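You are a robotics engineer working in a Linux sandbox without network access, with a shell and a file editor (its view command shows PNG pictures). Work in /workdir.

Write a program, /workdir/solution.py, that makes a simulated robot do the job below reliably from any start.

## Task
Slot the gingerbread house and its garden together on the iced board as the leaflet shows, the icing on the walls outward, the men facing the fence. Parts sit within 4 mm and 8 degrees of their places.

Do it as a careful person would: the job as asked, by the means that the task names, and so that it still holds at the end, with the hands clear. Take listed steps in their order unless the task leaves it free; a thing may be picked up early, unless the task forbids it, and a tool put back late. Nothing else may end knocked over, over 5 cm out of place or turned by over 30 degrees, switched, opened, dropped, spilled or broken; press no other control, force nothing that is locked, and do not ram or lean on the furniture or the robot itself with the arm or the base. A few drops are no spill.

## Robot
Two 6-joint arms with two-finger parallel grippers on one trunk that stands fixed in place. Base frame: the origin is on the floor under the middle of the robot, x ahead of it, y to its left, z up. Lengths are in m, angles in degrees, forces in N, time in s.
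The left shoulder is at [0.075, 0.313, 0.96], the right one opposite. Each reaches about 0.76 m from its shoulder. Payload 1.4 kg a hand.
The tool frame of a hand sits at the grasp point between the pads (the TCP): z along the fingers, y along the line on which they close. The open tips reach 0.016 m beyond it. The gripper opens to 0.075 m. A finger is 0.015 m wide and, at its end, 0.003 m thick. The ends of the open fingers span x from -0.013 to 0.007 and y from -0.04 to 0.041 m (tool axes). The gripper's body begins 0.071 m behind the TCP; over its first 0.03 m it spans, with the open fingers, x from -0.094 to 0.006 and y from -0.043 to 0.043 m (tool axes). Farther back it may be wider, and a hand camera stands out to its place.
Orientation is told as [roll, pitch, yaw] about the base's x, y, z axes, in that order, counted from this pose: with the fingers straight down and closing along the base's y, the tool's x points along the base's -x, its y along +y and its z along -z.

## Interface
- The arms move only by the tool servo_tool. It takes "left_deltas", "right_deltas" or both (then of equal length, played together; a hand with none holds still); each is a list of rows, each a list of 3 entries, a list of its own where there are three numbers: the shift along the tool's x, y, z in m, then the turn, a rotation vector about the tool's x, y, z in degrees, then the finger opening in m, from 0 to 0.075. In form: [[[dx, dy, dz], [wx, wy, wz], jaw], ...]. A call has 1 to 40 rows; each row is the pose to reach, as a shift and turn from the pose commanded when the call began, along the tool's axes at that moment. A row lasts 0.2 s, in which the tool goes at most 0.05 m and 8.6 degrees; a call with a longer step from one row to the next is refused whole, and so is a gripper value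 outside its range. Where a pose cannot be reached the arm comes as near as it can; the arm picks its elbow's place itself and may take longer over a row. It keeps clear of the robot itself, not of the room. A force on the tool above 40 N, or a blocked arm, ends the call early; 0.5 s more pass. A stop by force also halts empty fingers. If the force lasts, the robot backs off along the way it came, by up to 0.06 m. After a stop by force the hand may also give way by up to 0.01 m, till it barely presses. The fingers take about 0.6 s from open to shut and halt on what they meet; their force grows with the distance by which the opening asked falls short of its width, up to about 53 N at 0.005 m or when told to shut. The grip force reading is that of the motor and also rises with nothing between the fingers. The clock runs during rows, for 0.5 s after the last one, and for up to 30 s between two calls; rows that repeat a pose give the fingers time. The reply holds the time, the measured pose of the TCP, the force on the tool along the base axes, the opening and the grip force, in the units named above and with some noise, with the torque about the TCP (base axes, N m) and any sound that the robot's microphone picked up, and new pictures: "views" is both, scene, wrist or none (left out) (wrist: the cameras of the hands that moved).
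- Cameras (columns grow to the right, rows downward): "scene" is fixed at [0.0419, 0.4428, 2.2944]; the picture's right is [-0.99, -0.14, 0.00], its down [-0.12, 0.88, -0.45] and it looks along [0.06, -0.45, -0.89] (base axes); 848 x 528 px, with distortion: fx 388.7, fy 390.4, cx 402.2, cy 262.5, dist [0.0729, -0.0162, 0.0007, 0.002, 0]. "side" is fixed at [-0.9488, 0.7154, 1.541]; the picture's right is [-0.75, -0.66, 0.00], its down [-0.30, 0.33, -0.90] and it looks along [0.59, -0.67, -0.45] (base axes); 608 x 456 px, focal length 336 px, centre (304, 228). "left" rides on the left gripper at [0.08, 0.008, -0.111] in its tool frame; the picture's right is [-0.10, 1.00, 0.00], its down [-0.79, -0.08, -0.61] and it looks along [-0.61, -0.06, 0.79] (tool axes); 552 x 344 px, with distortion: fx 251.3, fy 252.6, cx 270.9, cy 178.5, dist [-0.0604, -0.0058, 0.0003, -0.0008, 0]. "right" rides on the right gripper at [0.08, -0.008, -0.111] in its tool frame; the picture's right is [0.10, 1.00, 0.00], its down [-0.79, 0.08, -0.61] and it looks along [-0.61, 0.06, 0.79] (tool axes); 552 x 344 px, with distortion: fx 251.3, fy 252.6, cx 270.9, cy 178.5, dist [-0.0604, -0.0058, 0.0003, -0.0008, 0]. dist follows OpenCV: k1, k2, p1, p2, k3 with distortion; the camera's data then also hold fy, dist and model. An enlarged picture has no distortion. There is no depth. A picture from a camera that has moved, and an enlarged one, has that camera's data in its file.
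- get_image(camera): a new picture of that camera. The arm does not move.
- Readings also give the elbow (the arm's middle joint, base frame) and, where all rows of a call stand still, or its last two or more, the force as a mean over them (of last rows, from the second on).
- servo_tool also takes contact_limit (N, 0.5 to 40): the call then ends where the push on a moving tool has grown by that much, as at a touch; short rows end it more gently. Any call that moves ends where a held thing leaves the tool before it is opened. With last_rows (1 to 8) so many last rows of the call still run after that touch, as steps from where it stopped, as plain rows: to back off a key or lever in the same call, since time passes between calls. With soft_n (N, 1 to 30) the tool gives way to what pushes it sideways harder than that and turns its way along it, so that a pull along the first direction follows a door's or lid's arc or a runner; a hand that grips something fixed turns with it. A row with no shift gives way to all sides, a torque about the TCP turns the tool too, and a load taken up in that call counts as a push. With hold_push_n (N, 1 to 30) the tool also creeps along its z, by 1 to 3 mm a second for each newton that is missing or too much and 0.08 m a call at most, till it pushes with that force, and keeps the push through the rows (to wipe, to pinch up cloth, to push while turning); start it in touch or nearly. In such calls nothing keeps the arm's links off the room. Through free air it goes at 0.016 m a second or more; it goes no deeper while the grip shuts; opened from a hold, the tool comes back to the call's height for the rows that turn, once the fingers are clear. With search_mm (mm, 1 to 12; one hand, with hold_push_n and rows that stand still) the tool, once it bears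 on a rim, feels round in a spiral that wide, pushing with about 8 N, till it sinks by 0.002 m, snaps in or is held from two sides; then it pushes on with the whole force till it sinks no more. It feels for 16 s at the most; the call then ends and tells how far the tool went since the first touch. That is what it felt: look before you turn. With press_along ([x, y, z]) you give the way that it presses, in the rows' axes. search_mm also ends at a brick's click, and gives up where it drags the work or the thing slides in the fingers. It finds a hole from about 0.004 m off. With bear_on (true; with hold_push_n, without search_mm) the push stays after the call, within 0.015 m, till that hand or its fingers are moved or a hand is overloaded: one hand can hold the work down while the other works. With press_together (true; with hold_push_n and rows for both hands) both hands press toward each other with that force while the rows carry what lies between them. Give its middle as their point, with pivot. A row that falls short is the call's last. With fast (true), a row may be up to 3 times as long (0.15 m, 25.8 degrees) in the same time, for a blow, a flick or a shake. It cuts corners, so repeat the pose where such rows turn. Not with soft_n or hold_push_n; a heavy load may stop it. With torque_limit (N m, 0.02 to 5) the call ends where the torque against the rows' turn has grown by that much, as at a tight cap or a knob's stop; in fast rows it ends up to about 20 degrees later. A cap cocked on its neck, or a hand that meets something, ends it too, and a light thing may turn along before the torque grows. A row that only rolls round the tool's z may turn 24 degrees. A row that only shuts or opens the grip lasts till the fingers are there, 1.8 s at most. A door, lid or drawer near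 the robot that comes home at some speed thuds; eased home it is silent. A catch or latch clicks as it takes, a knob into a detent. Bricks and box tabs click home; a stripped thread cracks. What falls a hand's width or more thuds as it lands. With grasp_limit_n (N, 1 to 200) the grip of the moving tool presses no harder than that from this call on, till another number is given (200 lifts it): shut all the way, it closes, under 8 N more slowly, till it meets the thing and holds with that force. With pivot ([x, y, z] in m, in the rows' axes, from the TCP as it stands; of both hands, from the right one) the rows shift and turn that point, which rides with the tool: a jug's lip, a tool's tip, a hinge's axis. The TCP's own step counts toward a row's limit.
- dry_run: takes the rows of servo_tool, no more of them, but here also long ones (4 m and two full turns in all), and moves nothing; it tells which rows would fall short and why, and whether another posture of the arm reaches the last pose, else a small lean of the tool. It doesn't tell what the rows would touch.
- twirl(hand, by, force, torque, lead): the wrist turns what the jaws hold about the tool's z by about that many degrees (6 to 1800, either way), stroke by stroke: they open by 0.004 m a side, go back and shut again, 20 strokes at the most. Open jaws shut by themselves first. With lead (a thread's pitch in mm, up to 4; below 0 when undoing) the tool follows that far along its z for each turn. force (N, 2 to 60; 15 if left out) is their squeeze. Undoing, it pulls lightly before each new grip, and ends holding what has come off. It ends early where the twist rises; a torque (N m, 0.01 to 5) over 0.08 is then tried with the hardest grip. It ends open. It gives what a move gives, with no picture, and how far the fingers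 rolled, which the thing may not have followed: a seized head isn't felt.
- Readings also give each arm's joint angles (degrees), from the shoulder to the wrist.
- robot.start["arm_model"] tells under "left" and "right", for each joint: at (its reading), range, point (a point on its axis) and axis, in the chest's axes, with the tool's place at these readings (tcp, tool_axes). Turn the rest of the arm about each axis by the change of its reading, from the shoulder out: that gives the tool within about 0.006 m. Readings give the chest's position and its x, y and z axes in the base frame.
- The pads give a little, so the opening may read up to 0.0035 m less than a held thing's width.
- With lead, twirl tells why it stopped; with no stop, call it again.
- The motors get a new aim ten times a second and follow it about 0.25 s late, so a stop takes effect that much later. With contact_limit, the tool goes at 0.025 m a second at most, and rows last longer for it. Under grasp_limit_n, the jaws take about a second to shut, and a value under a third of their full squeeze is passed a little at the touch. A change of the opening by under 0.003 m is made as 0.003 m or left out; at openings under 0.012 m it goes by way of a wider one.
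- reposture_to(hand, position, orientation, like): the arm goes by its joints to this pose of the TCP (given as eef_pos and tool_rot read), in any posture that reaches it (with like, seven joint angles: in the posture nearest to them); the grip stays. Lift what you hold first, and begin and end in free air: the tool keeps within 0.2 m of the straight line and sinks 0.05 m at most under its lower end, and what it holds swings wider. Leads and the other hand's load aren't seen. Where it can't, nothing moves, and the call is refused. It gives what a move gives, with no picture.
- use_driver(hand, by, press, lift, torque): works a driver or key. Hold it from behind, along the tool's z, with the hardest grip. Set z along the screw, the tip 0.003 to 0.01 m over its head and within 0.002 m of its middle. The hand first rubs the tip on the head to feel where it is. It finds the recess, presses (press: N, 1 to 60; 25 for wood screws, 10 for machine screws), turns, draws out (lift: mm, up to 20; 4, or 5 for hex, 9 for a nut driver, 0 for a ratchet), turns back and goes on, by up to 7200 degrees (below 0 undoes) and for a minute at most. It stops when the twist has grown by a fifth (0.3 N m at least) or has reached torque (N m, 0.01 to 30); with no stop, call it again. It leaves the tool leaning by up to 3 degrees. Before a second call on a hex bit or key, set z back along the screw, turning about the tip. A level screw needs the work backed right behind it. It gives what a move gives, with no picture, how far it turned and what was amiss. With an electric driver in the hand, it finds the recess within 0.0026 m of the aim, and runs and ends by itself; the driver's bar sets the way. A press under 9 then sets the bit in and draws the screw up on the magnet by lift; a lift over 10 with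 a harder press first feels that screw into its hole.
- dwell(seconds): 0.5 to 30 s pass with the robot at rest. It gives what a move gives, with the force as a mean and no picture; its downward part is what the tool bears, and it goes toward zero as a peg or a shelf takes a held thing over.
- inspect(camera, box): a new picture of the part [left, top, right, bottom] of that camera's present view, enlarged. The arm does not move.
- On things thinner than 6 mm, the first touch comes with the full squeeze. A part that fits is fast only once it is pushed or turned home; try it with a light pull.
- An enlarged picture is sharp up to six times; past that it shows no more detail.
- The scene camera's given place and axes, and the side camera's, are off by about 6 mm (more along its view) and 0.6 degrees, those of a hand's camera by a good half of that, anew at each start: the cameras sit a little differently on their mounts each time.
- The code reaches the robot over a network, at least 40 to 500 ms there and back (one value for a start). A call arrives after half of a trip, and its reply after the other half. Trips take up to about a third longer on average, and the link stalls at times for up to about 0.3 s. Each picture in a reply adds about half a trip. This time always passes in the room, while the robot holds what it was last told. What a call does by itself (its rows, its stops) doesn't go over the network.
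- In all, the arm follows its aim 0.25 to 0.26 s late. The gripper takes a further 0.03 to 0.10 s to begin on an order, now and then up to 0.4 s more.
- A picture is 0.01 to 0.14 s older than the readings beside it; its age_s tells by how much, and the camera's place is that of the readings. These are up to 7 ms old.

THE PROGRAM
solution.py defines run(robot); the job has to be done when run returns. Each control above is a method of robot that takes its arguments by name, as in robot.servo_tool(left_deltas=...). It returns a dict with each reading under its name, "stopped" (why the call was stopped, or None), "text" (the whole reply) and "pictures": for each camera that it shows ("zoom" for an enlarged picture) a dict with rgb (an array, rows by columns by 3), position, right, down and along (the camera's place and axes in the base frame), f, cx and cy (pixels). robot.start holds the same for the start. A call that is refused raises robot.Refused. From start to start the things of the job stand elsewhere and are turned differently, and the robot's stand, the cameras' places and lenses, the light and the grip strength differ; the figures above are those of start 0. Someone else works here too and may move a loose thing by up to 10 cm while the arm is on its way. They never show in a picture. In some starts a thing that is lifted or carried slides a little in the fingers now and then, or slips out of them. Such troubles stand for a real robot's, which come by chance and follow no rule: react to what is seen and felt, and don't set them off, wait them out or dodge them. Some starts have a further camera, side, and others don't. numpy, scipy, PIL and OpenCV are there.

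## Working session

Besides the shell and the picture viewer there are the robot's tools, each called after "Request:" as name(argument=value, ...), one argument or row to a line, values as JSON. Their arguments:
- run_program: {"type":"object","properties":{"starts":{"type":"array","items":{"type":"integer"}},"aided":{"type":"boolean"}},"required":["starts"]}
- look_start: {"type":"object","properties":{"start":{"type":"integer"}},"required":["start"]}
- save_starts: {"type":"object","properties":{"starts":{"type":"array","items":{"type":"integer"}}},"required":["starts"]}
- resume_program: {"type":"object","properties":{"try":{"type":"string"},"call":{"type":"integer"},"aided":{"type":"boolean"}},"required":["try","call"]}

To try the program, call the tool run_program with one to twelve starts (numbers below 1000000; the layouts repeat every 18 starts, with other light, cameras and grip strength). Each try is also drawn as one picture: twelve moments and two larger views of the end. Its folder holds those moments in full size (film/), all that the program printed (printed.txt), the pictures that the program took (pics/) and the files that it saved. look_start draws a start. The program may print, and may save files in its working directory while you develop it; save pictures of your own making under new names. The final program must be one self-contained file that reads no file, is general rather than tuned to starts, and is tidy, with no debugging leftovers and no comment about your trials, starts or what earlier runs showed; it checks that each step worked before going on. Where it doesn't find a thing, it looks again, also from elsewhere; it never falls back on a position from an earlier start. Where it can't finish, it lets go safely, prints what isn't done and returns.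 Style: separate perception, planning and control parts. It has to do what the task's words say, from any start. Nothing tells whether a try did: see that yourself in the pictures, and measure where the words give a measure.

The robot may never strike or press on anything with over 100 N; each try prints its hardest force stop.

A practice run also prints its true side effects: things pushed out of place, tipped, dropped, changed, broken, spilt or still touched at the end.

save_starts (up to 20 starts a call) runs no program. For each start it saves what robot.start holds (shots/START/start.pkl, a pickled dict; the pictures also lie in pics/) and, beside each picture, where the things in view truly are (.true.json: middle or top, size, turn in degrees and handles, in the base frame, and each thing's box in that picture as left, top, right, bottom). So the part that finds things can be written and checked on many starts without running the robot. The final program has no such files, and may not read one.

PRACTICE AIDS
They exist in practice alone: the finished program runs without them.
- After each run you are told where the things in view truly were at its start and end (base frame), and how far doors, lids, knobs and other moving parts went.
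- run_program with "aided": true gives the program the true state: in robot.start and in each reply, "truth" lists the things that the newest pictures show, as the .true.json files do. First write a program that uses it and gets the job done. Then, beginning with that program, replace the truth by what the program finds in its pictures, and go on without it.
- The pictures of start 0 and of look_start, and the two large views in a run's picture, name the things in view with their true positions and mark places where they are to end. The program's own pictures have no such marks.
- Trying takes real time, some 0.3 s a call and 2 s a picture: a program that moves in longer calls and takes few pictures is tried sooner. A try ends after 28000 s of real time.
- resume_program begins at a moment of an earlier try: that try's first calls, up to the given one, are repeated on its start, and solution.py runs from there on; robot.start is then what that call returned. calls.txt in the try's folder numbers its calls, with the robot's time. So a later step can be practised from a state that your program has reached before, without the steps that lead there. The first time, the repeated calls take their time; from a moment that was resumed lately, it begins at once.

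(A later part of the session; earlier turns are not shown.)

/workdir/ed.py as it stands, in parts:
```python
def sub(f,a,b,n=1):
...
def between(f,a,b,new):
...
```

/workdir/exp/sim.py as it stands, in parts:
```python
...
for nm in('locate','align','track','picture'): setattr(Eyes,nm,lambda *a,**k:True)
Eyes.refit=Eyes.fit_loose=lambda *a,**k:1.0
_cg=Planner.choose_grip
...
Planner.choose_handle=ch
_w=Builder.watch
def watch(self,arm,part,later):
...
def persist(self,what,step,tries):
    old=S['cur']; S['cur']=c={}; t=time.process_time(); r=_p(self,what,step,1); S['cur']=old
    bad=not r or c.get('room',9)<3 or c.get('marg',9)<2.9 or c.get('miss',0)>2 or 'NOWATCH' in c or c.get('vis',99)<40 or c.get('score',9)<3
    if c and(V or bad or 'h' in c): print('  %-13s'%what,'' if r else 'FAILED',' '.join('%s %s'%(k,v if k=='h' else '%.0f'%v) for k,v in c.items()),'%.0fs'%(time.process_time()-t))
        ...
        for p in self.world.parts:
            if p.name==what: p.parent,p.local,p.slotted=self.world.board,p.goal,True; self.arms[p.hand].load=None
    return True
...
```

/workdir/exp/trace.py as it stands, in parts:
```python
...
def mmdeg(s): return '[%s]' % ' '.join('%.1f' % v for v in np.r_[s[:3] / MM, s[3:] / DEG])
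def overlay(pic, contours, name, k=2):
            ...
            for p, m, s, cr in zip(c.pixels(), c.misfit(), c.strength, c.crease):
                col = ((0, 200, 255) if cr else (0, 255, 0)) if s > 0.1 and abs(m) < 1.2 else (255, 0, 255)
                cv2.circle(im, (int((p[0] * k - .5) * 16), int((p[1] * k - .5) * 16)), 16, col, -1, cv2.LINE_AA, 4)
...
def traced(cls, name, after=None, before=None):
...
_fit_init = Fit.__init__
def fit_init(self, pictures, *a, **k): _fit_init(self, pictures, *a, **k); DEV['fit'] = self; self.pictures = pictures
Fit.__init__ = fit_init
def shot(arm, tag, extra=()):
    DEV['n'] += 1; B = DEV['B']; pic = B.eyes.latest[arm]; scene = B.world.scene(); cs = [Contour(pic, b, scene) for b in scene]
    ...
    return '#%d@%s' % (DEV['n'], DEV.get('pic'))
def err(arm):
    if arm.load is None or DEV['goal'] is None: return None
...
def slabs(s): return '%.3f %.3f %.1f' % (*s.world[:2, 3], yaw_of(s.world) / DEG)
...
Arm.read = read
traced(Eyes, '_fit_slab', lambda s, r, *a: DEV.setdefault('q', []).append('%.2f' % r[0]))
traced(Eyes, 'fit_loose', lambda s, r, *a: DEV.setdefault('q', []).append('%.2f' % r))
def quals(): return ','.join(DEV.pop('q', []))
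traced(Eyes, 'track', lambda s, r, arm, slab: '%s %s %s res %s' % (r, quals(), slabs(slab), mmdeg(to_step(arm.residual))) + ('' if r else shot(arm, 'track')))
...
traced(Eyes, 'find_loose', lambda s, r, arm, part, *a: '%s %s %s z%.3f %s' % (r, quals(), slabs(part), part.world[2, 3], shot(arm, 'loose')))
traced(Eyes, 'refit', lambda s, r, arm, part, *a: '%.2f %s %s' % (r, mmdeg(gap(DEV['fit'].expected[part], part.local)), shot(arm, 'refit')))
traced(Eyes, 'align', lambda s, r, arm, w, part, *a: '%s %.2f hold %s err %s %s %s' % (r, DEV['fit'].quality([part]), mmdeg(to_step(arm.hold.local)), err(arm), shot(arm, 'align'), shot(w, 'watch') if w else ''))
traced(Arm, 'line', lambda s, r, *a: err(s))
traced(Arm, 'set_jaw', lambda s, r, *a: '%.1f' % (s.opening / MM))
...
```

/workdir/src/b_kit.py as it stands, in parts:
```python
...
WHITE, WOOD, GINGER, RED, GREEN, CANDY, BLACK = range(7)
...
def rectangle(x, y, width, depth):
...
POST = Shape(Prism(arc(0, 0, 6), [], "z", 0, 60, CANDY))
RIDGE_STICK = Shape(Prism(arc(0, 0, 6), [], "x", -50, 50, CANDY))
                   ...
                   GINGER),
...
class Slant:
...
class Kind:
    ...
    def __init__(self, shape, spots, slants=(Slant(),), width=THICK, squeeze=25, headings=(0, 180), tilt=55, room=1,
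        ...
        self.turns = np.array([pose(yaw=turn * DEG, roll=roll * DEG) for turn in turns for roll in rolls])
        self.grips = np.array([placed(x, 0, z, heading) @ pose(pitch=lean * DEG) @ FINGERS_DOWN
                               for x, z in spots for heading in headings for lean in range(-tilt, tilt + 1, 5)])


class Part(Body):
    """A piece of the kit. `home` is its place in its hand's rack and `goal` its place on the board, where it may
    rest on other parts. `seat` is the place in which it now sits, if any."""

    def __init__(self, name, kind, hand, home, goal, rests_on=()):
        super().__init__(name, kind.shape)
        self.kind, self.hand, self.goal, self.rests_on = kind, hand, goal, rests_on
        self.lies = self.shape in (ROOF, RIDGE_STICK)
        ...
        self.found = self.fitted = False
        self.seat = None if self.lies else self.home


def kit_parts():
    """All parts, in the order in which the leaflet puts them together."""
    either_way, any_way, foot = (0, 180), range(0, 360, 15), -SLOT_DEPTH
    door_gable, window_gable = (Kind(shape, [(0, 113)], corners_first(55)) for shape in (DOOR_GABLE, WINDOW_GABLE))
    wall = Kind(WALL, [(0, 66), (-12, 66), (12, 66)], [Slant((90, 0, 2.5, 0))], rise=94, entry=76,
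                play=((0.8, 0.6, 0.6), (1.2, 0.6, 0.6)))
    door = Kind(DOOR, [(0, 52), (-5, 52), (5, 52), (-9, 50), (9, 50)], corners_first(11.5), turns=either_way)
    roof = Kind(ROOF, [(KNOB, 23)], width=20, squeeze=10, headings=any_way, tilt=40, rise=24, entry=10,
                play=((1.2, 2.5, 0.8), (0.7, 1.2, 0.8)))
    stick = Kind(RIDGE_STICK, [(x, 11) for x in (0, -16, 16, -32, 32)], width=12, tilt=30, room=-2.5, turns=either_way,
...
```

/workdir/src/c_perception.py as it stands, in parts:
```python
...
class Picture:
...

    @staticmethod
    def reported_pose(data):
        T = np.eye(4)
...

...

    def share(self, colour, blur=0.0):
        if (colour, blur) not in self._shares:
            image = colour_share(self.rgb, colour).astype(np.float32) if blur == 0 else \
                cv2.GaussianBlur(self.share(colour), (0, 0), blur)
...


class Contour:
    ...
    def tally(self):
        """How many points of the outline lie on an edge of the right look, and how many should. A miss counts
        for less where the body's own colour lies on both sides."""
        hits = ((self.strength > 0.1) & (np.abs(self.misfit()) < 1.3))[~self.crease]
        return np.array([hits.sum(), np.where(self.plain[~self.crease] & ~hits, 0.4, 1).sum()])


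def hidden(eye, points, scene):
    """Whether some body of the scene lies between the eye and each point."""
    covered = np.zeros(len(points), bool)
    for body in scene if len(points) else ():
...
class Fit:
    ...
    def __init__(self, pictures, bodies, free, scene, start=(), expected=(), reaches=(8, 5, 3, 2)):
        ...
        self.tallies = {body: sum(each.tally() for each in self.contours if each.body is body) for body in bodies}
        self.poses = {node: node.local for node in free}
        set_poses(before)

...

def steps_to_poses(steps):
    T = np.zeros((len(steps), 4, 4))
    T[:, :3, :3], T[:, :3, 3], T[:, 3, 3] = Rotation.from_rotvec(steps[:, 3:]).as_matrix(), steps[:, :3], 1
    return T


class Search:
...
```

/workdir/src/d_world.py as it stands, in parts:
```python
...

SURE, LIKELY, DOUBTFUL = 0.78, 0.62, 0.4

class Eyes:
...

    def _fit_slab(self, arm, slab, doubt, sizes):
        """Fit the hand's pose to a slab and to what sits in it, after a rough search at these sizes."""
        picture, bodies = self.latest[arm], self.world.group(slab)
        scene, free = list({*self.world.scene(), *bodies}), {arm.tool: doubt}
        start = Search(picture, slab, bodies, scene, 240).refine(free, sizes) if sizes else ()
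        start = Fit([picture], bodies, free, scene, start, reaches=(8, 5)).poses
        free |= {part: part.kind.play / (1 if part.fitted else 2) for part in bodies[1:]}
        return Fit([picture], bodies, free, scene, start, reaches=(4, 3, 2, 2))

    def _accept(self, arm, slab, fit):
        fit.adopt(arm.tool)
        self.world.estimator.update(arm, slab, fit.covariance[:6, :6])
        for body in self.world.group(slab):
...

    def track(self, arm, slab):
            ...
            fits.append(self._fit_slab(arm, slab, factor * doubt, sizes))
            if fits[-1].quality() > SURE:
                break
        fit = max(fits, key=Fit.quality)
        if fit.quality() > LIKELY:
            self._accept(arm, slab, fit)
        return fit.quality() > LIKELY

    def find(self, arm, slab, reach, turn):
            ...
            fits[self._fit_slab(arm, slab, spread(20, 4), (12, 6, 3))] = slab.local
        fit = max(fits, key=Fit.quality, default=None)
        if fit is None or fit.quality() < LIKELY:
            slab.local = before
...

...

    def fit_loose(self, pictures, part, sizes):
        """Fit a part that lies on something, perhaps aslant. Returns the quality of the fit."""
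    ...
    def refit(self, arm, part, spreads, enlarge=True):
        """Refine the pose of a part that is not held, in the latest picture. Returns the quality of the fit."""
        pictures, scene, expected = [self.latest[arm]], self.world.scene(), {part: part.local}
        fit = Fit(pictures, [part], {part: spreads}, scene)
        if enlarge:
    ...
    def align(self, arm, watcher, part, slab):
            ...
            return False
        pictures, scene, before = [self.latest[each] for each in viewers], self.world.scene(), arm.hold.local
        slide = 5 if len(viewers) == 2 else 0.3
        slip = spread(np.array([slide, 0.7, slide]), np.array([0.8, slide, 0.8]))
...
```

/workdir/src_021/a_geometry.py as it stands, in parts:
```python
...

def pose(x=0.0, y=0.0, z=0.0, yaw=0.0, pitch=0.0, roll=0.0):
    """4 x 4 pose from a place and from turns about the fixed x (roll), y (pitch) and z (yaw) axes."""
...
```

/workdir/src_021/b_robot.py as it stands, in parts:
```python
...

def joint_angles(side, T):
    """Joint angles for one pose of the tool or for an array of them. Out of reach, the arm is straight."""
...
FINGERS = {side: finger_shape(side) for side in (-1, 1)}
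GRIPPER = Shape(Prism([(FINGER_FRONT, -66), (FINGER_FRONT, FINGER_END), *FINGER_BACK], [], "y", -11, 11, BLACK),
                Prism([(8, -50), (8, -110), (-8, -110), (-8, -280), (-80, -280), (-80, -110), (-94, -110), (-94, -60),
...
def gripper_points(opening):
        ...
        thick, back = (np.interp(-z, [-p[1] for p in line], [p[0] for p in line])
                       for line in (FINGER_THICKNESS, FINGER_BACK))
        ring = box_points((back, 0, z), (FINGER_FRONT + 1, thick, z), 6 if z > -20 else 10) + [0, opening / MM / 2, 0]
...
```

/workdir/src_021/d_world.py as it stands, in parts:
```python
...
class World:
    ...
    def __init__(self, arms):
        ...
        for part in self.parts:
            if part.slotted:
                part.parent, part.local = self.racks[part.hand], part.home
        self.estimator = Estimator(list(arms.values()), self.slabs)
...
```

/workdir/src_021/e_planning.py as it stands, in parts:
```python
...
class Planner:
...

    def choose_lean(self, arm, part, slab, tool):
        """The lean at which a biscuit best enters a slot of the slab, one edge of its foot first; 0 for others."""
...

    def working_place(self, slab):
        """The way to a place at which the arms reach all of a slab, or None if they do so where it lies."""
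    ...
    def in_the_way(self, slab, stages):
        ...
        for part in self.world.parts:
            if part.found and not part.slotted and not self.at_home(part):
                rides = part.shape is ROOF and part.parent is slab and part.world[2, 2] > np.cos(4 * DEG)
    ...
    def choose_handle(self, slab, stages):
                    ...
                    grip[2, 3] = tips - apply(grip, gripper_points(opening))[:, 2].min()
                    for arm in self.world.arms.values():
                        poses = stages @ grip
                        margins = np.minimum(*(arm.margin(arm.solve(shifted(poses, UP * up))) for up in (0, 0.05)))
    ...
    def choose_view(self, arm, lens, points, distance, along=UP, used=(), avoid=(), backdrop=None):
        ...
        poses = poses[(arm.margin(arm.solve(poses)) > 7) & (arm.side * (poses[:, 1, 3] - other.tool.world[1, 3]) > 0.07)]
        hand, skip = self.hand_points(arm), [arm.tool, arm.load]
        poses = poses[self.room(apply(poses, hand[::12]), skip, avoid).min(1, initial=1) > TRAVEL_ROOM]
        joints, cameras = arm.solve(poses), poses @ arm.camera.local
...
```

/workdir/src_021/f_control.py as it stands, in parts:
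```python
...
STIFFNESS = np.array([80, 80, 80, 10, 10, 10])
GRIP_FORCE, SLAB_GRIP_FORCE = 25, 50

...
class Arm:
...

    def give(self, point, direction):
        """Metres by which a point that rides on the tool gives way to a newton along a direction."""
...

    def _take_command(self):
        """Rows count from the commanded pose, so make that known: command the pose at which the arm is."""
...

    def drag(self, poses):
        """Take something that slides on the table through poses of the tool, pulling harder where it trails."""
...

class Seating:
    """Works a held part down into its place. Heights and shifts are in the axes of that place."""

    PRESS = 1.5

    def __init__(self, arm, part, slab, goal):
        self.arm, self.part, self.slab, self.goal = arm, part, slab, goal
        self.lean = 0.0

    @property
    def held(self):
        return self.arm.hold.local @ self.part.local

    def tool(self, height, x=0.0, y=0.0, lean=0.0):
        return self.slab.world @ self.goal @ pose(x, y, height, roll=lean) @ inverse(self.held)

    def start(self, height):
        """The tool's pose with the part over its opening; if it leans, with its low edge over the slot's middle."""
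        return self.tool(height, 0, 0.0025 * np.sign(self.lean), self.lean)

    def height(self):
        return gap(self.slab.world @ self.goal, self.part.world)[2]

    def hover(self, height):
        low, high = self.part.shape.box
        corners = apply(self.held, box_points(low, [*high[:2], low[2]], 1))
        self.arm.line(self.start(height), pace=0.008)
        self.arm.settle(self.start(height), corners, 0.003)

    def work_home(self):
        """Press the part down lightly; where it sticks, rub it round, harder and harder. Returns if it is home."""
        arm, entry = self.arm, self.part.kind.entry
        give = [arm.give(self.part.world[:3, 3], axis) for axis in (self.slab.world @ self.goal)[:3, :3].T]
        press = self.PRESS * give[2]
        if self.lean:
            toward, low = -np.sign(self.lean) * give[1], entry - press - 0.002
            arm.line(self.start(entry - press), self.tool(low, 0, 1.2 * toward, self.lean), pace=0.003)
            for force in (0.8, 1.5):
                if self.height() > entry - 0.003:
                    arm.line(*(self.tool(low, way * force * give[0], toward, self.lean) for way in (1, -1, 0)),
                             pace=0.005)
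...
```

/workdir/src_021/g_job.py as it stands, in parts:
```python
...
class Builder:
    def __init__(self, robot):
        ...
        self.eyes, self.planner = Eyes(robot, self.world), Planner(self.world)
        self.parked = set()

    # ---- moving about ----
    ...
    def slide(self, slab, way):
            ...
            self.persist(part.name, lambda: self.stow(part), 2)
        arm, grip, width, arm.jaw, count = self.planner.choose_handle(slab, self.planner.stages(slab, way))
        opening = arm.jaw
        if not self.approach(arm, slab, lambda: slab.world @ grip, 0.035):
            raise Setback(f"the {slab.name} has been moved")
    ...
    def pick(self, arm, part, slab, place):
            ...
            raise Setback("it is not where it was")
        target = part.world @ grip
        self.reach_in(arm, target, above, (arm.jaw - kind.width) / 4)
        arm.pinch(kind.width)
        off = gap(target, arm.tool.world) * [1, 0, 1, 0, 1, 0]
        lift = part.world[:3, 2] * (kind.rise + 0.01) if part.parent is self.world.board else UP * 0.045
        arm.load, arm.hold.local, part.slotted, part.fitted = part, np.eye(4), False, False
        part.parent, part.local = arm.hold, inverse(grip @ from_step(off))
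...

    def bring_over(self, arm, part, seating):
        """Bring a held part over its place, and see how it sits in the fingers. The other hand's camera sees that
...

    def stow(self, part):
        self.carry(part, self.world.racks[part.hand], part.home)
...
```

```bash
cd /workdir && python - <<'E'
from ed import *
W='d_world.py'; P='c_perception.py'; K='b_kit.py'
sub(W,"SURE, LIKELY, DOUBTFUL = 0.78, 0.62, 0.4","SURE, LIKELY, DOUBTFUL = 0.8, 0.58, 0.4")
between(W,"    def _fit_slab(","    def _accept(",'''    def _fit_slab(self, arm, slab, doubt, sizes):
        """Fit the hand's pose to a slab and to what sits in it, after a rough search at these sizes."""
        picture, bodies = self.latest[arm], self.world.group(slab)
        scene, free = list({*self.world.scene(), *bodies}), {arm.tool: doubt}
        start = Search(picture, slab, bodies, scene, 240).refine(free, sizes) if sizes else ()
        start = Fit([picture], bodies, free, scene, start, reaches=(8, 5)).poses
        free |= {part: part.kind.play / (1 if part.fitted else 2) for part in bodies[1:]}
        fit = Fit([picture], bodies, free, scene, start, reaches=(4, 3, 2, 2))
        fit.score = (fit.quality() + fit.quality(slab)) / 2
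        return fit

''')
sub(W,"if fits[-1].quality() > SURE:","if fits[-1].score > SURE:")
sub(W,"""        fit = max(fits, key=Fit.quality)
        if fit.quality() > LIKELY:
            self._accept(arm, slab, fit)
        return fit.quality() > LIKELY""","""        fit = best_of(fits)
        if fit.score > LIKELY:
            self._accept(arm, slab, fit)
        return fit.score > LIKELY""")
sub(W,"""        fit = max(fits, key=Fit.quality, default=None)
        if fit is None or fit.quality() < LIKELY:""","""        fit = best_of(fits)
        if fit is None or fit.score < LIKELY + 0.05:""")
sub(P,"        self.poses = {node: node.local for node in free}\n","        self.poses, self.score = {node: node.local for node in free}, self.quality()\n")
sub(P,"\n\ndef steps_to_poses",'''

def best_of(fits):
    return max(fits, key=lambda fit: fit.score, default=None)


def steps_to_poses''')
sub(P,'''            image = colour_share(self.rgb, colour).astype(np.float32) if blur == 0 else \\
                cv2.GaussianBlur(self.share(colour), (0, 0), blur)
            self._shares[colour, blur] = image
''','''            if blur:
                image = cv2.GaussianBlur(self.share(colour), (0, 0), blur)
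            else:
                image = 2 * self.share(RED) if colour == CANDY else colour_share(self.rgb, colour).astype(np.float32)
            self._shares[colour, blur] = image
''')
sub(P,"    def share(self, colour, blur=0.0):\n",'''    def share(self, colour, blur=0.0):
        """A map of where a colour is; candy is told by its red stripes."""
''')
sub(P,'''        hits = ((self.strength > 0.1) & (np.abs(self.misfit()) < 1.3))[~self.crease]
        return np.array([hits.sum(), np.where(self.plain[~self.crease] & ~hits, 0.4, 1).sum()])
''','''        hits = ((self.strength > 0.1) & (np.abs(self.misfit()) < 1.3))[~self.crease]
        wanted = np.where(self.plain[~self.crease] & ~hits, 0.4, 1).sum()
        if hits.any() and self.colours[0] == CANDY:
            inside = self.pixels() - 2 * self.grain * self.normals
            hits = hits * rising(self.picture.sample(self.picture.share(RED), inside[None]).mean(), 0.04, 0.15)
        return np.array([hits.sum(), wanted])
''')
sub(P,"for less where the body's own colour lies on both sides.","for less where the body's own colour lies on both sides; candy without stripes does not count.")
between(W,"    def fit_loose(",None,'''    def _fit_lying(self, pictures, part, frame, sizes):
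        """Fit a part that hangs on a level frame at the height of what it lies on: flat, or else aslant."""
        scene, fits = list({*self.world.scene(), part}), []
        for free in (spread(np.array([10, 10, 1]), np.array([0.3, 0.3, 10])), spread(9, np.array([8, 8, 10]))):
            start = Search(pictures[0], frame, [part], scene).refine({frame: free}, sizes)
            fits.append(Fit(pictures, [part], {frame: free}, scene, start))
            if fits[0].score > 0.9:
                break
        fits[0].score += 0.07
        return best_of(fits)

    def _level(self, x, y, yaw):
        return pose(x, y, self.world.floor(np.array([x, y, 0])), yaw)

    def _lay(self, part, found):
        """Take the best of the poses found for a part that lies about, if it is good. Returns whether it is."""
        fit = best_of(found)
        if fit is not None and fit.score > LIKELY + 0.07:
            part.parent, part.local, part.found, part.seat = None, found[fit], True, None
            part.hang_on(self.world.support(part.middle))
        return fit is not None and fit.score > LIKELY + 0.07

    def find_loose(self, arm, part, centre, reach):
        """Search the latest picture for a part that lies about. Returns whether it is there."""
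        picture, before, frame, found = self.latest[arm], (part.parent, part.local), Body("frame"), {}
        others = [other.middle for other in self.world.parts if other is not part and other.found]
        for lying in part.kind.lying:
            part.parent, part.local, frame.local = frame, lying, self._level(*centre[:2], 0)
            for T in Search(picture, frame, [part], [part]).scan(reach, part.kind.bearings, 7 * MM, 3):
                frame.local = self._level(*T[:2, 3], yaw_of(T))
                fit = self._fit_lying([picture], part, frame, (6, 3))
                fit.adopt()
                if all(np.linalg.norm(part.middle - other) > 0.015 for other in others):
                    found[fit] = part.world
        part.parent, part.local = before
        return self._lay(part, found)

    def refit_loose(self, arm, part):
        """Refine the pose of a part that lies about, from the latest picture and an enlarged one."""
        pictures = [self.latest[arm], self.enlarged(arm, apply(part.world, part.shape.sparse))]
        before, now, frame = (part.parent, part.local), part.world, Body("frame")
        lying = max(part.kind.lying, key=lambda T: T[2, :3] @ now[2, :3])
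        T = now @ inverse(lying)
        part.parent, part.local, frame.local = frame, lying, self._level(*T[:2, 3], yaw_of(T))
        fit = self._fit_lying(pictures, part, frame, (9, 6, 3))
        found = {fit: fit.poses[frame] @ lying}
        frame.local = T
        fit = Fit(pictures, [part], {frame: spread(6, 6)}, self.world.scene())
        found[fit] = fit.poses[frame] @ lying
        part.parent, part.local = before
        return self._lay(part, found)

    def refit_seated(self, arm, part, closely):
        """Refine the pose of a part in its seat. Looking closely, it is also found if it stands too high or askew."""
        pictures, starts, free = [self.latest[arm]], [part.local], {part: part.kind.play}
        if closely:
            pictures.append(self.enlarged(arm, apply(part.world, part.shape.sparse)))
            starts += [part.seat @ pose(z=share * min(part.kind.entry, 0.012)) for share in (0.5, 1)]
            free[part] = np.hypot(part.kind.play, spread(np.array([1, 1, 3]), 1) * (part.kind.play > 0))
        fits = [Fit(pictures, [part], free, self.world.scene(), {part: T}, {part: part.seat}) for T in starts]
        fits[0].score += 0.05
        fit = best_of(fits)
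        if fit.score > DOUBTFUL:
            fit.adopt()
        return fit.score > DOUBTFUL

    def align(self, arm, watcher, part, slab):
        """Find a slab and how the held part sits in the fingers, from its own hand and from the other one.
        Returns how well the part is seen."""
        viewers = [each for each in (watcher, arm) if each is not None]
        if not any([self.locate(each, slab) for each in viewers]):
            raise Unseen(slab)
        pictures, scene, before = [self.latest[each] for each in viewers], self.world.scene(), arm.hold.local
        slip = spread(np.array([0.3, 0.7, 0.3]), np.array([0.8, 0.3, 0.8]))
        if watcher is not None:
            pictures.insert(0, self.enlarged(watcher, apply(part.world, part.shape.sparse)))
            slip = spread(np.array([5, 0.7, 5]), np.array([1, 6, 1.5]))
        fits = [Fit(pictures, [part], {arm.hold: slip}, scene)]
        fits[0].score += 0.05
        for factor, sizes in ((1, (5, 3)), (2.5, (9, 5, 3))) if watcher is not None else ():
            if best_of(fits).score < SURE:
                start = Search(pictures[0], arm.hold, [part], scene).refine({arm.hold: factor * slip}, sizes)
                fits.append(Fit(pictures, [part], {arm.hold: slip}, scene, start))
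        seen, group = best_of(fits), self.world.group(slab)
        trusted = seen.score > DOUBTFUL
        free = {each.tool: self.world.estimator.doubt(each, slab) for each in viewers}
        free |= {arm.hold: slip * trusted} | {each: each.kind.play for each in group[1:]}
        fit = Fit(pictures, [part, *group] if trusted else group, free, scene, seen.poses if trusted else (),
                  {each: each.seat for each in group[1:]}, (3, 2))
        fit.adopt(arm.hold, *(each for each in part.rests_on if each in group and fit.quality(each) > LIKELY))
        for each in viewers:
            each.correct(fit.poses[each.tool])
        return seen.score
''')
sub(W,", self.world.scene(), arm.hold.local\n        slip",", self.world.scene()\n        slip")
sub(W,"        pictures, scene, before = [self.latest[each] for each in viewers]","        pictures, scene = [self.latest[each] for each in viewers]")
sub('a_geometry.py','''def pose(x=0.0''','''class Unseen(Setback):
    """A thing is not where it should be."""

    def __init__(self, thing):
        super().__init__(f"the {thing.name} is not to be seen")
        self.thing = thing


def pose(x=0.0''')
sub(K,'''        self.grips = np.array([placed(x, 0, z, heading) @ pose(pitch=lean * DEG) @ FINGERS_DOWN
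                               for x, z in spots for heading in headings for lean in range(-tilt, tilt + 1, 5)])
''','''        self.grips = np.array([placed(x, 0, z, heading) @ pose(pitch=lean * DEG) @ FINGERS_DOWN
                               for x, z in spots for heading in headings for lean in range(-tilt, tilt + 1, 5)])
        self.lying = [self._lying(turn) for turn in ((0,) if shape in (ROOF, RIDGE_STICK) else (90, -90)[:3 - len(turns[:2])])]
        self.bearings = np.arange(0, 180 if shape in (POST, RIDGE_STICK) else 360, 10) * DEG

    def _lying(self, roll):
        """The part's pose when it lies, rolled by so much, on the middle of a level frame."""
        T = pose(roll=roll * DEG)
        corners = apply(T, self.shape.box)
        return shifted(T, -np.r_[corners[:, :2].mean(0), corners[:, 2].min()])
''')
sub(K,'''        self.seat = None if self.lies else self.home
''','''        self.seat = None if self.lies else self.home

    @property
    def middle(self):
        return apply(self.world, self.shape.box.mean(0))

    def place(self):
        """Its goal, moved along with the parts that it rests on."""
        point = apply(self.goal, np.array([0, 0, 0 if self.lies else 0.03]))
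        moves = [apply(each.local @ inverse(each.seat), point) - point for each in self.rests_on if each.fitted]
        return shifted(self.goal, np.mean(moves or [0 * point], axis=0) * [1, 1, 0])
''')

R='b_robot.py'
between(R,"GRIPPER = Shape(","TRUNK =",'''FINGER_HULL = [(-9, FINGER_END), (-94, -64)]
GRIPPER = Shape(Prism([(FINGER_FRONT, -66), (FINGER_FRONT, FINGER_END), *FINGER_BACK], [], "y", -11, 11, BLACK),
                Prism([(8, -50), (8, -110), (-8, -110), (-8, -280), (-80, -280), (-80, -110), (-94, -110), (-94, -60),
                       (-60, -50)], [], "y", -45, 45, BLACK),
                Prism(rectangle(85, -122, 46, 48), [], "y", -32, 32, BLACK), spacing=10)
''')
sub(R,"for line in (FINGER_THICKNESS, FINGER_BACK))","for line in (FINGER_THICKNESS, FINGER_HULL))")
sub(R,"def joint_angles(",'''def forearm(side, joints):
    """Points along the arm from the elbow to the hand, for one set of joint angles or for an array of them."""
    turn, shoulder, elbow, pitch = (np.asarray(joints)[..., k, None] for k in range(4))
    out, fore, lean = arm_plane(-side * turn[..., 0])[0], shoulder + elbow - FOREARM_BEND, shoulder + elbow + pitch
    at_elbow = ARM_BASE * [1, side, 1] + SHOULDER_OUT * out + UPPER_ARM * (np.sin(shoulder) * out + np.cos(shoulder) * UP)
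    at_wrist = at_elbow + FOREARM * (np.sin(fore) * out + np.cos(fore) * UP)
    at_hand = at_wrist + WRIST * (np.sin(lean) * out + np.cos(lean) * UP)
    return np.concatenate([np.linspace(at_elbow, at_wrist, 6, axis=-2), at_hand[..., None, :]], -2)


def joint_angles(''')

L='e_planning.py'
sub(L,"if part.found and not part.slotted and not self.at_home(part):","if part.found and part.seat is None and part.parent in (None, *self.world.slabs) and not self.at_home(part):")
between(L,"    def choose_lean(","    def working_place(",'''    def choose_slant(self, seating, attempt):
        """The slant at which a held part best enters its opening; at a later attempt the next best that will do."""
        arm, part = seating.arm, seating.part
        hand, skip = self.hand_points(arm), [part, seating.slab, *self.hands, *part.rests_on]

        def ease(slant):
            poses = np.array([seating.slanted(slant, part.kind.entry + up, 1.25) for up in (0, 0.012)])
            margin, room = arm.margin(arm.solve(poses)).min(), self.room(apply(poses, hand), skip).min()
            seen = np.abs(slant.ways @ seating.held[0, :3]).max(initial=0)
            return min(margin, 10) + min(2 * room / MM, 10) + 4 * seen if margin > 2 and room > 0 else margin - 30
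        ranked = sorted(((ease(slant), number) for number, slant in enumerate(part.kind.slants)), reverse=True)
        usable = [number for value, number in ranked if value > ranked[0][0] - 8]
        return part.kind.slants[usable[attempt % len(usable)]]

''')
sub(L,'''        hand, skip = self.hand_points(arm), [arm.tool, arm.load]
        poses = poses[self.room''','''        poses = poses[self.apart(arm, arm.solve(poses)) > 0.04]
        hand, skip = self.hand_points(arm), [arm.tool, arm.load]
        poses = poses[self.room''')
sub(L,'''    @staticmethod
    def hand_points(arm):''','''    def apart(self, arm, joints):
        """For an array of joint angles, about how much room there is between the arm and the other one."""
        def spine(side, joints):
            hand = apply(tool_pose(side, joints), np.array([[-44, 0, -130], [-44, 0, -80], [85, 0, -122]]) * MM)
            return np.concatenate([forearm(side, joints), hand], -2)
        other = next(each for each in self.world.arms.values() if each is not arm)
        offsets = spine(arm.side, joints)[:, :, None] - spine(other.side, other.joints)
        return np.linalg.norm(offsets, axis=-1).min((1, 2), initial=1) - 0.09

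    @staticmethod
    def hand_points(arm):''')

C='f_control.py'
sub(C,"GRIP_FORCE, SLAB_GRIP_FORCE = 25, 50","GRIP_FORCE, SLAB_GRIP_FORCE = 25, 50")
between(C,"    def give(","    def _take_command(","")
sub(C,"    def drag(self, poses):",'''    def push(self, point, steps):
        """Pass through (pose, force, rows): at each pose, press on with the force at a point that rides on the tool."""
        path = [self.joints]
        for T, force, rows in steps:
            joints, local = self.solve(T), force @ T[:3, :3]
            bend = np.r_[local, np.cross(point, local)] @ jacobian(self.side, joints) / STIFFNESS
            path += list(np.linspace(path[-1], joints + bend, rows + 1)[1:])
        self.follow(self.within_range(np.array(path[1:])))

    def drag(self, poses):''')
between(C,"class Seating:",None,'''class Seating:
    """Works a held part down into its place. Heights, shifts and forces are in the axes of that place."""

    PRESS, NUDGE, HOME = 1.6, 1.8, 0.003
    PECKS = np.array([0, 1, -1, 2, -2]) * 1.6 * MM

    def __init__(self, arm, part, slab, goal, attempt):
        self.arm, self.part, self.slab, self.goal, self.attempt = arm, part, slab, goal, attempt
        self.slant, self.aim = Slant(), np.zeros(3)

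    @property
    def held(self):
        return self.arm.hold.local @ self.part.local

    def tool(self, height, shift=0.0, turn=(0, 0, 0), corner=np.zeros(3)):
        """The tool's pose with the part so high over its place, shifted, and turned about a corner."""
        moved = from_step(np.r_[corner + self.aim + shift + height * UP, turn]) @ pose(*-corner)
        return self.slab.world @ self.goal @ moved @ inverse(self.held)

    def slanted(self, slant, height, share=1.0):
        return self.tool(height, -slant.setbacks.sum(0), slant.turn * share, slant.corner)

    def start(self, height):
        return self.slanted(self.slant, height)

    def offset(self):
        """How far the corner that goes first is from its place."""
        return apply(inverse(self.slab.world @ self.goal) @ self.part.world, self.slant.corner) - self.slant.corner

    def height(self):
        return self.offset()[2]

    def push(self, steps):
        axes = (self.slab.world @ self.goal)[:3, :3]
        self.arm.push(apply(self.held, self.slant.corner), [(T, axes @ force, rows) for T, force, rows in steps])

    def hover(self):
        height, (low, high) = self.part.kind.entry + 0.006, self.part.shape.box
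        self.arm.line(self.start(height), pace=0.008)
        self.arm.settle(self.start(height), apply(self.held, box_points(low, [*high[:2], low[2]], 1)), 0.003)

    def enter(self):
        """Set the low corner into the opening, slide it up to the sides, and set the part upright."""
        slant, level = self.slant, self.part.kind.entry
        shift, down = -slant.setbacks.sum(0), -self.PRESS * UP
        steps = [(self.start(level - 0.002), 0 * UP, 3), (self.start(level - 0.002), down / 2, 1)]
        for way, setback in zip(slant.ways, slant.setbacks):
            shift = shift + setback + way * MM
            T = self.tool(level - 0.0025, shift, slant.turn, slant.corner)
            steps += [(T, self.NUDGE * way + down / 2, 4), (T, self.NUDGE * way + down / 2, 1),
                      (T, 0.3 * self.NUDGE * way + down, 2)]
        upright = self.tool(level - 0.004, shift, corner=slant.corner)
        self.push(steps + [(upright, 0.3 * self.NUDGE * slant.ways.sum(0) + down, 4)])
        if self.height() < level - 0.0025:
            self.aim = np.clip(self.offset() * [1, 1, 0] - 0.5 * MM * slant.ways.sum(0), -0.004, 0.004)

    def lower(self):
        """Go down step by step till the part is home or sticks, also to a light press."""
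        for force in (0, self.PRESS):
            before = np.inf
            while self.HOME < self.height() < before - 0.003:
                before = self.height()
                self.push([(self.tool(max(before - (0.004 if force else 0.012), -0.001)), -force * UP, 3)])

    def work_home(self):
        """Bring the part in; where it sticks, lift it a little and try beside that spot. Returns if it is home."""
        entry, across = self.part.kind.entry, np.array([1, (-1) ** self.attempt, 0])
        first = self.aim
        for peck in self.PECKS:
            if peck:
                self.aim = first + peck * across
                if self.height() > entry - 0.004:
                    self.hover()
                else:
                    self.arm.line(self.tool(self.height() + 0.005), pace=0.004)
            if len(self.slant.ways) and self.height() > entry:
                self.enter()
            self.lower()
            if self.height() < min(0.006, entry / 2 + 0.001):
                return True
        return False
''')

J='g_job.py'
sub(J,"""        arm, grip, width, arm.jaw, count = self.planner.choose_handle(slab, self.planner.stages(slab, way))
        opening = arm.jaw
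""","""        arm, grip, width, opening, count = self.planner.choose_handle(slab, self.planner.stages(slab, way))
        arm.jaw = opening
""")
sub(L,"""                    for arm in self.world.arms.values():
                        poses = stages @ grip""","""                    for arm in (each for each in self.world.arms.values() if each.load is None):
                        poses = stages @ grip""")
between(J,"        if part.slotted:\n","        target = part.world @ grip","""        if part.parent is None:
            eyes.picture(arm)
        if not (eyes.refit_loose(arm, part) if part.seat is None else eyes.refit_seated(arm, part, False)):
            part.found = part.seat is not None
            raise Setback("it is not where it was")
""")
sub(J,"arm.pinch(kind.width)","arm.pinch(kind.width, kind.squeeze)")
sub(J,"arm.load, arm.hold.local, part.slotted, part.fitted = part, np.eye(4), False, False","arm.load, arm.hold.local, part.seat, part.fitted = part, np.eye(4), None, False")
between(J,"    def bring_over(","    def stow(",'''    def bring_over(self, seating):
        """Bring a held part over its place, and see how it sits in the fingers. The other hand's camera sees that
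        best: at the place itself if the part faces it there, or else on the way. Returns that arm if it stays."""
        arm, part, board = seating.arm, seating.part, self.world.board
        height = part.kind.rise + 0.008
        faces = seating.slab is board and abs(seating.tool(0)[1, 1]) > 0.7
        if not faces:
            self.travel(arm, self.planner.choose_showing(arm))
            self.eyes.align(arm, self.watch(arm, part, arm.tool.world), part, board)
        seating.slant = self.planner.choose_slant(seating, seating.attempt)
        self.travel(arm, arm.solve(seating.start(height)))
        watcher = self.watch(arm, part, seating.tool(0)) if faces else None
        self.eyes.align(arm, watcher, part, seating.slab)
        if np.linalg.norm(gap(arm.tool.world, seating.start(height))[:3]) > 0.03:
            raise Setback(f"the {seating.slab.name} has been moved")
        return watcher

    def insert(self, arm, part, slab, goal):
        """Work a held part into a place on a slab. Returns the arm that has the best view of it."""
        seating = Seating(arm, part, slab, goal, self.attempts[part])
        self.attempts[part] += 1
        watcher = self.bring_over(seating)
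        if slab is self.world.board:
            seating.goal = shifted(goal, part.place()[:3, 3] - part.goal[:3, 3])
        arm.way_out = shifted(seating.start(part.kind.rise), UP * 0.005)
        seating.hover()
        if not seating.work_home():
            raise Setback("it does not go in")
        return watcher or arm

    def let_go(self, arm, part, slab):
        arm.set_jaw(part.kind.width + RELEASE)
        part.hang_on(slab)
        arm.load = None
        arm.way_out = shifted(arm.tool.world, part.world[:3, 2] * (self.planner.reach_down(part) + 0.015))
        arm.back_out()

    def check(self, arm, part):
        """Whether a picture shows the part in its seat."""
        if not (self.eyes.locate(arm, part.parent) and self.eyes.refit_seated(arm, part, True)):
            return False
        off = gap(part.seat, part.local)
        return np.linalg.norm(off[:3]) < 0.0035 and np.linalg.norm(off[3:]) < 7 * DEG

    def carry(self, part, slab, place):
        """Take a part, unless it is in the hand already, and put it in a place on a slab."""
        arm = self.arms[part.hand]
        if arm.load is part:
            goal = self.planner.nearest_goal(arm, part, slab, place)
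        else:
            goal = self.pick(arm, part, slab, place)
        viewer = self.insert(arm, part, slab, goal)
        self.let_go(arm, part, slab)
        part.local = part.seat = goal
        if not self.check(viewer, part):
            raise Setback("it does not sit in its place")
        part.fitted = slab is self.world.board
        if part.lies and not part.fitted:
            part.seat = None

''')
sub(J,"        self.parked = set()\n","        self.parked, self.attempts = set(), dict.fromkeys(self.world.parts, 0)\n")

T='/workdir/exp/trace.py'
sub(T,"self.pictures = pictures","self.pictures = pictures; self.pic_list = pictures")
between(T,"def shot(","def err(",'''_enl = Eyes.enlarged
def enlarged(self, arm, points): DEV['zoom'] = _enl(self, arm, points); return DEV['zoom']
Eyes.enlarged = enlarged
def shot(arm, tag, extra=()):
    DEV['n'] += 1; B = DEV['B']; scene = B.world.scene(); z = DEV.get('zoom')
    for pic, end in ((B.eyes.latest[arm], ''), (z, '_z')):
        if pic is None or pic.camera is not arm.camera: continue
        cs = [Contour(pic, b, scene) for b in scene if b.shape is not GRIPPER]
        for c in cs: c.match(3)
        overlay(pic, cs, '%03d_%s%s' % (DEV['n'], tag, end))
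        if end: DEV['zoom'] = None
    return '#%d' % DEV['n']
''')
sub(T,"abs(m) < 1.2","abs(m) < 1.3")
between(T,"traced(Eyes, '_fit_slab'","def quals()","""traced(Eyes, '_fit_slab', lambda s, r, *a: DEV.setdefault('q', []).append('%.2f' % r.score))
traced(Eyes, '_fit_lying', lambda s, r, *a: DEV.setdefault('q', []).append('%.2f' % r.score))
_best = best_of
def best_of(fits):
    f = _best(fits); DEV['best'] = f.score if f else 0; return f
""")
between(T,"traced(Eyes, 'refit',","traced(Arm, 'line'","""traced(Eyes, 'refit_loose', lambda s, r, arm, part: '%s %s>%.2f %s z%.3f tilt %.0f %s' % (r, quals(), DEV['best'], slabs(part), part.world[2, 3], np.arccos(min(1, abs(part.world[2, 2]))) / DEG, shot(arm, 'refit')))
traced(Eyes, 'refit_seated', lambda s, r, arm, part, c: '%s %.2f %s %s' % (r, DEV['best'], mmdeg(gap(part.seat, part.local)), shot(arm, 'refit')))
traced(Eyes, 'align', lambda s, r, arm, w, part, *a: '%.2f hold %s %s %s %s' % (r, mmdeg(to_step(arm.hold.local)), ' '.join(mmdeg(gap(p.seat, p.local)) for p in part.rests_on if p.fitted), shot(arm, 'align'), shot(w, 'watch') if w else ''))
traced(Seating, 'enter', lambda s, r: 'corner %s aim %s' % (s.offset() / MM, s.aim[:2] / MM))
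traced(Arm, 'push', lambda s, r, *a: err(s))
""")
E
python - <<'E'
import re
s=open('/workdir/exp/sim.py').read()
s=s.replace("Eyes.refit=Eyes.fit_loose=lambda *a,**k:1.0","Eyes.refit_seated=Eyes.refit_loose=lambda *a,**k:True")
s=s.replace("p.parent,p.local,p.slotted=self.world.board,p.goal,True","p.parent,p.local,p.seat=self.world.board,p.goal,p.goal")
s=s.replace("_w=Builder.watch","""_cs=Planner.choose_slant
def cs(self,st,att):
    r=_cs(self,st,att); S['cur']['slants']=len({id(_cs(self,st,k)) for k in range(8)}); T=st.slanted(r,st.part.kind.entry)
    S['cur']['smarg']=st.arm.margin(st.arm.solve(T)); S['cur']['sroom']=self.room(apply(T,self.hand_points(st.arm)),[st.part,st.slab,*self.hands,*st.part.rests_on]).min()*1e3; return r
Planner.choose_slant=cs
_w=Builder.watch""")
s=s.replace("or c.get('score',9)<3","or c.get('score',9)<3 or c.get('smarg',9)<3 or c.get('sroom',9)<1")
open('/workdir/exp/sim.py','w').write(s)
E
V=1 timeout 550 python exp/sim.py 14 2>&1 | cut -c1-190
```

```text
layout 14
  board          h ['r(40,40)t0 5/5'] room 40 marg 5 miss 0 0s
  door gable     score 14 lean -5 open 31 room 18 marg 12 miss 0 face 90 vis 95 slants 3 smarg 26 sroom 24 1s
  window gable   score 12 lean 15 open 31 room 18 marg 3 miss 0 face 90 vis 92 slants 3 smarg 16 sroom 24 1s
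  left wall      score 8 lean -15 open 31 room 11 marg 13 miss 0 slants 1 smarg 28 sroom 40 face 89 vis 91 1s
  right wall     score 7 lean -15 open 31 room 11 marg 17 miss 0 slants 1 smarg 30 sroom 40 face 84 vis 95 1s
  door           score 13 lean 10 open 31 room 3 marg 17 miss 0 slants 2 smarg 22 sroom 3 face 70 vis 75 3s
  left roof      score 14 lean 0 open 44 room 21 marg 17 miss 0 face 87 vis 65 slants 1 smarg 30 sroom 14 2s
  right roof     score 14 lean 0 open 44 room 16 marg 17 miss 0 face 75 vis 72 slants 1 smarg 22 sroom 12 1s
  ridge stick    score 9 lean 0 open 36 room 23 marg 13 miss 0 slants 1 smarg 19 sroom 1 face 96 vis 81 3s
  short tree     score 12 lean -25 open 31 room 17 marg 14 miss 0 face 89 vis 65 slants 2 smarg 38 sroom 21 3s
  tall tree      score 8 lean -20 open 31 room 18 marg 2 miss 0 slants 1 smarg 19 sroom 33 face 89 vis 89 2s
  left man       score 12 lean -20 open 31 room 18 marg 15 miss 0 face 90 vis 80 slants 3 smarg 43 sroom 21 1s
  right man      score 16 lean 0 open 31 room 8 marg 15 miss 0 face 90 vis 80 slants 4 smarg 20 sroom 13 1s
  left fence     score 14 lean 0 open 31 room 18 marg 17 miss 0 face 90 vis 84 slants 4 smarg 40 sroom 11 1s
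  right fence    score 15 lean 0 open 31 room 18 marg 17 miss 0 face 90 vis 85 slants 4 smarg 44 sroom 24 1s
  left post      score 15 lean 0 open 36 room 17 marg 17 miss 0 face 86 vis 60 slants 5 smarg 42 sroom 13 1s
  right post     score 16 lean 0 open 36 room 17 marg 17 miss 0 face 88 vis 61 slants 7 smarg 40 sroom 13 1s
```

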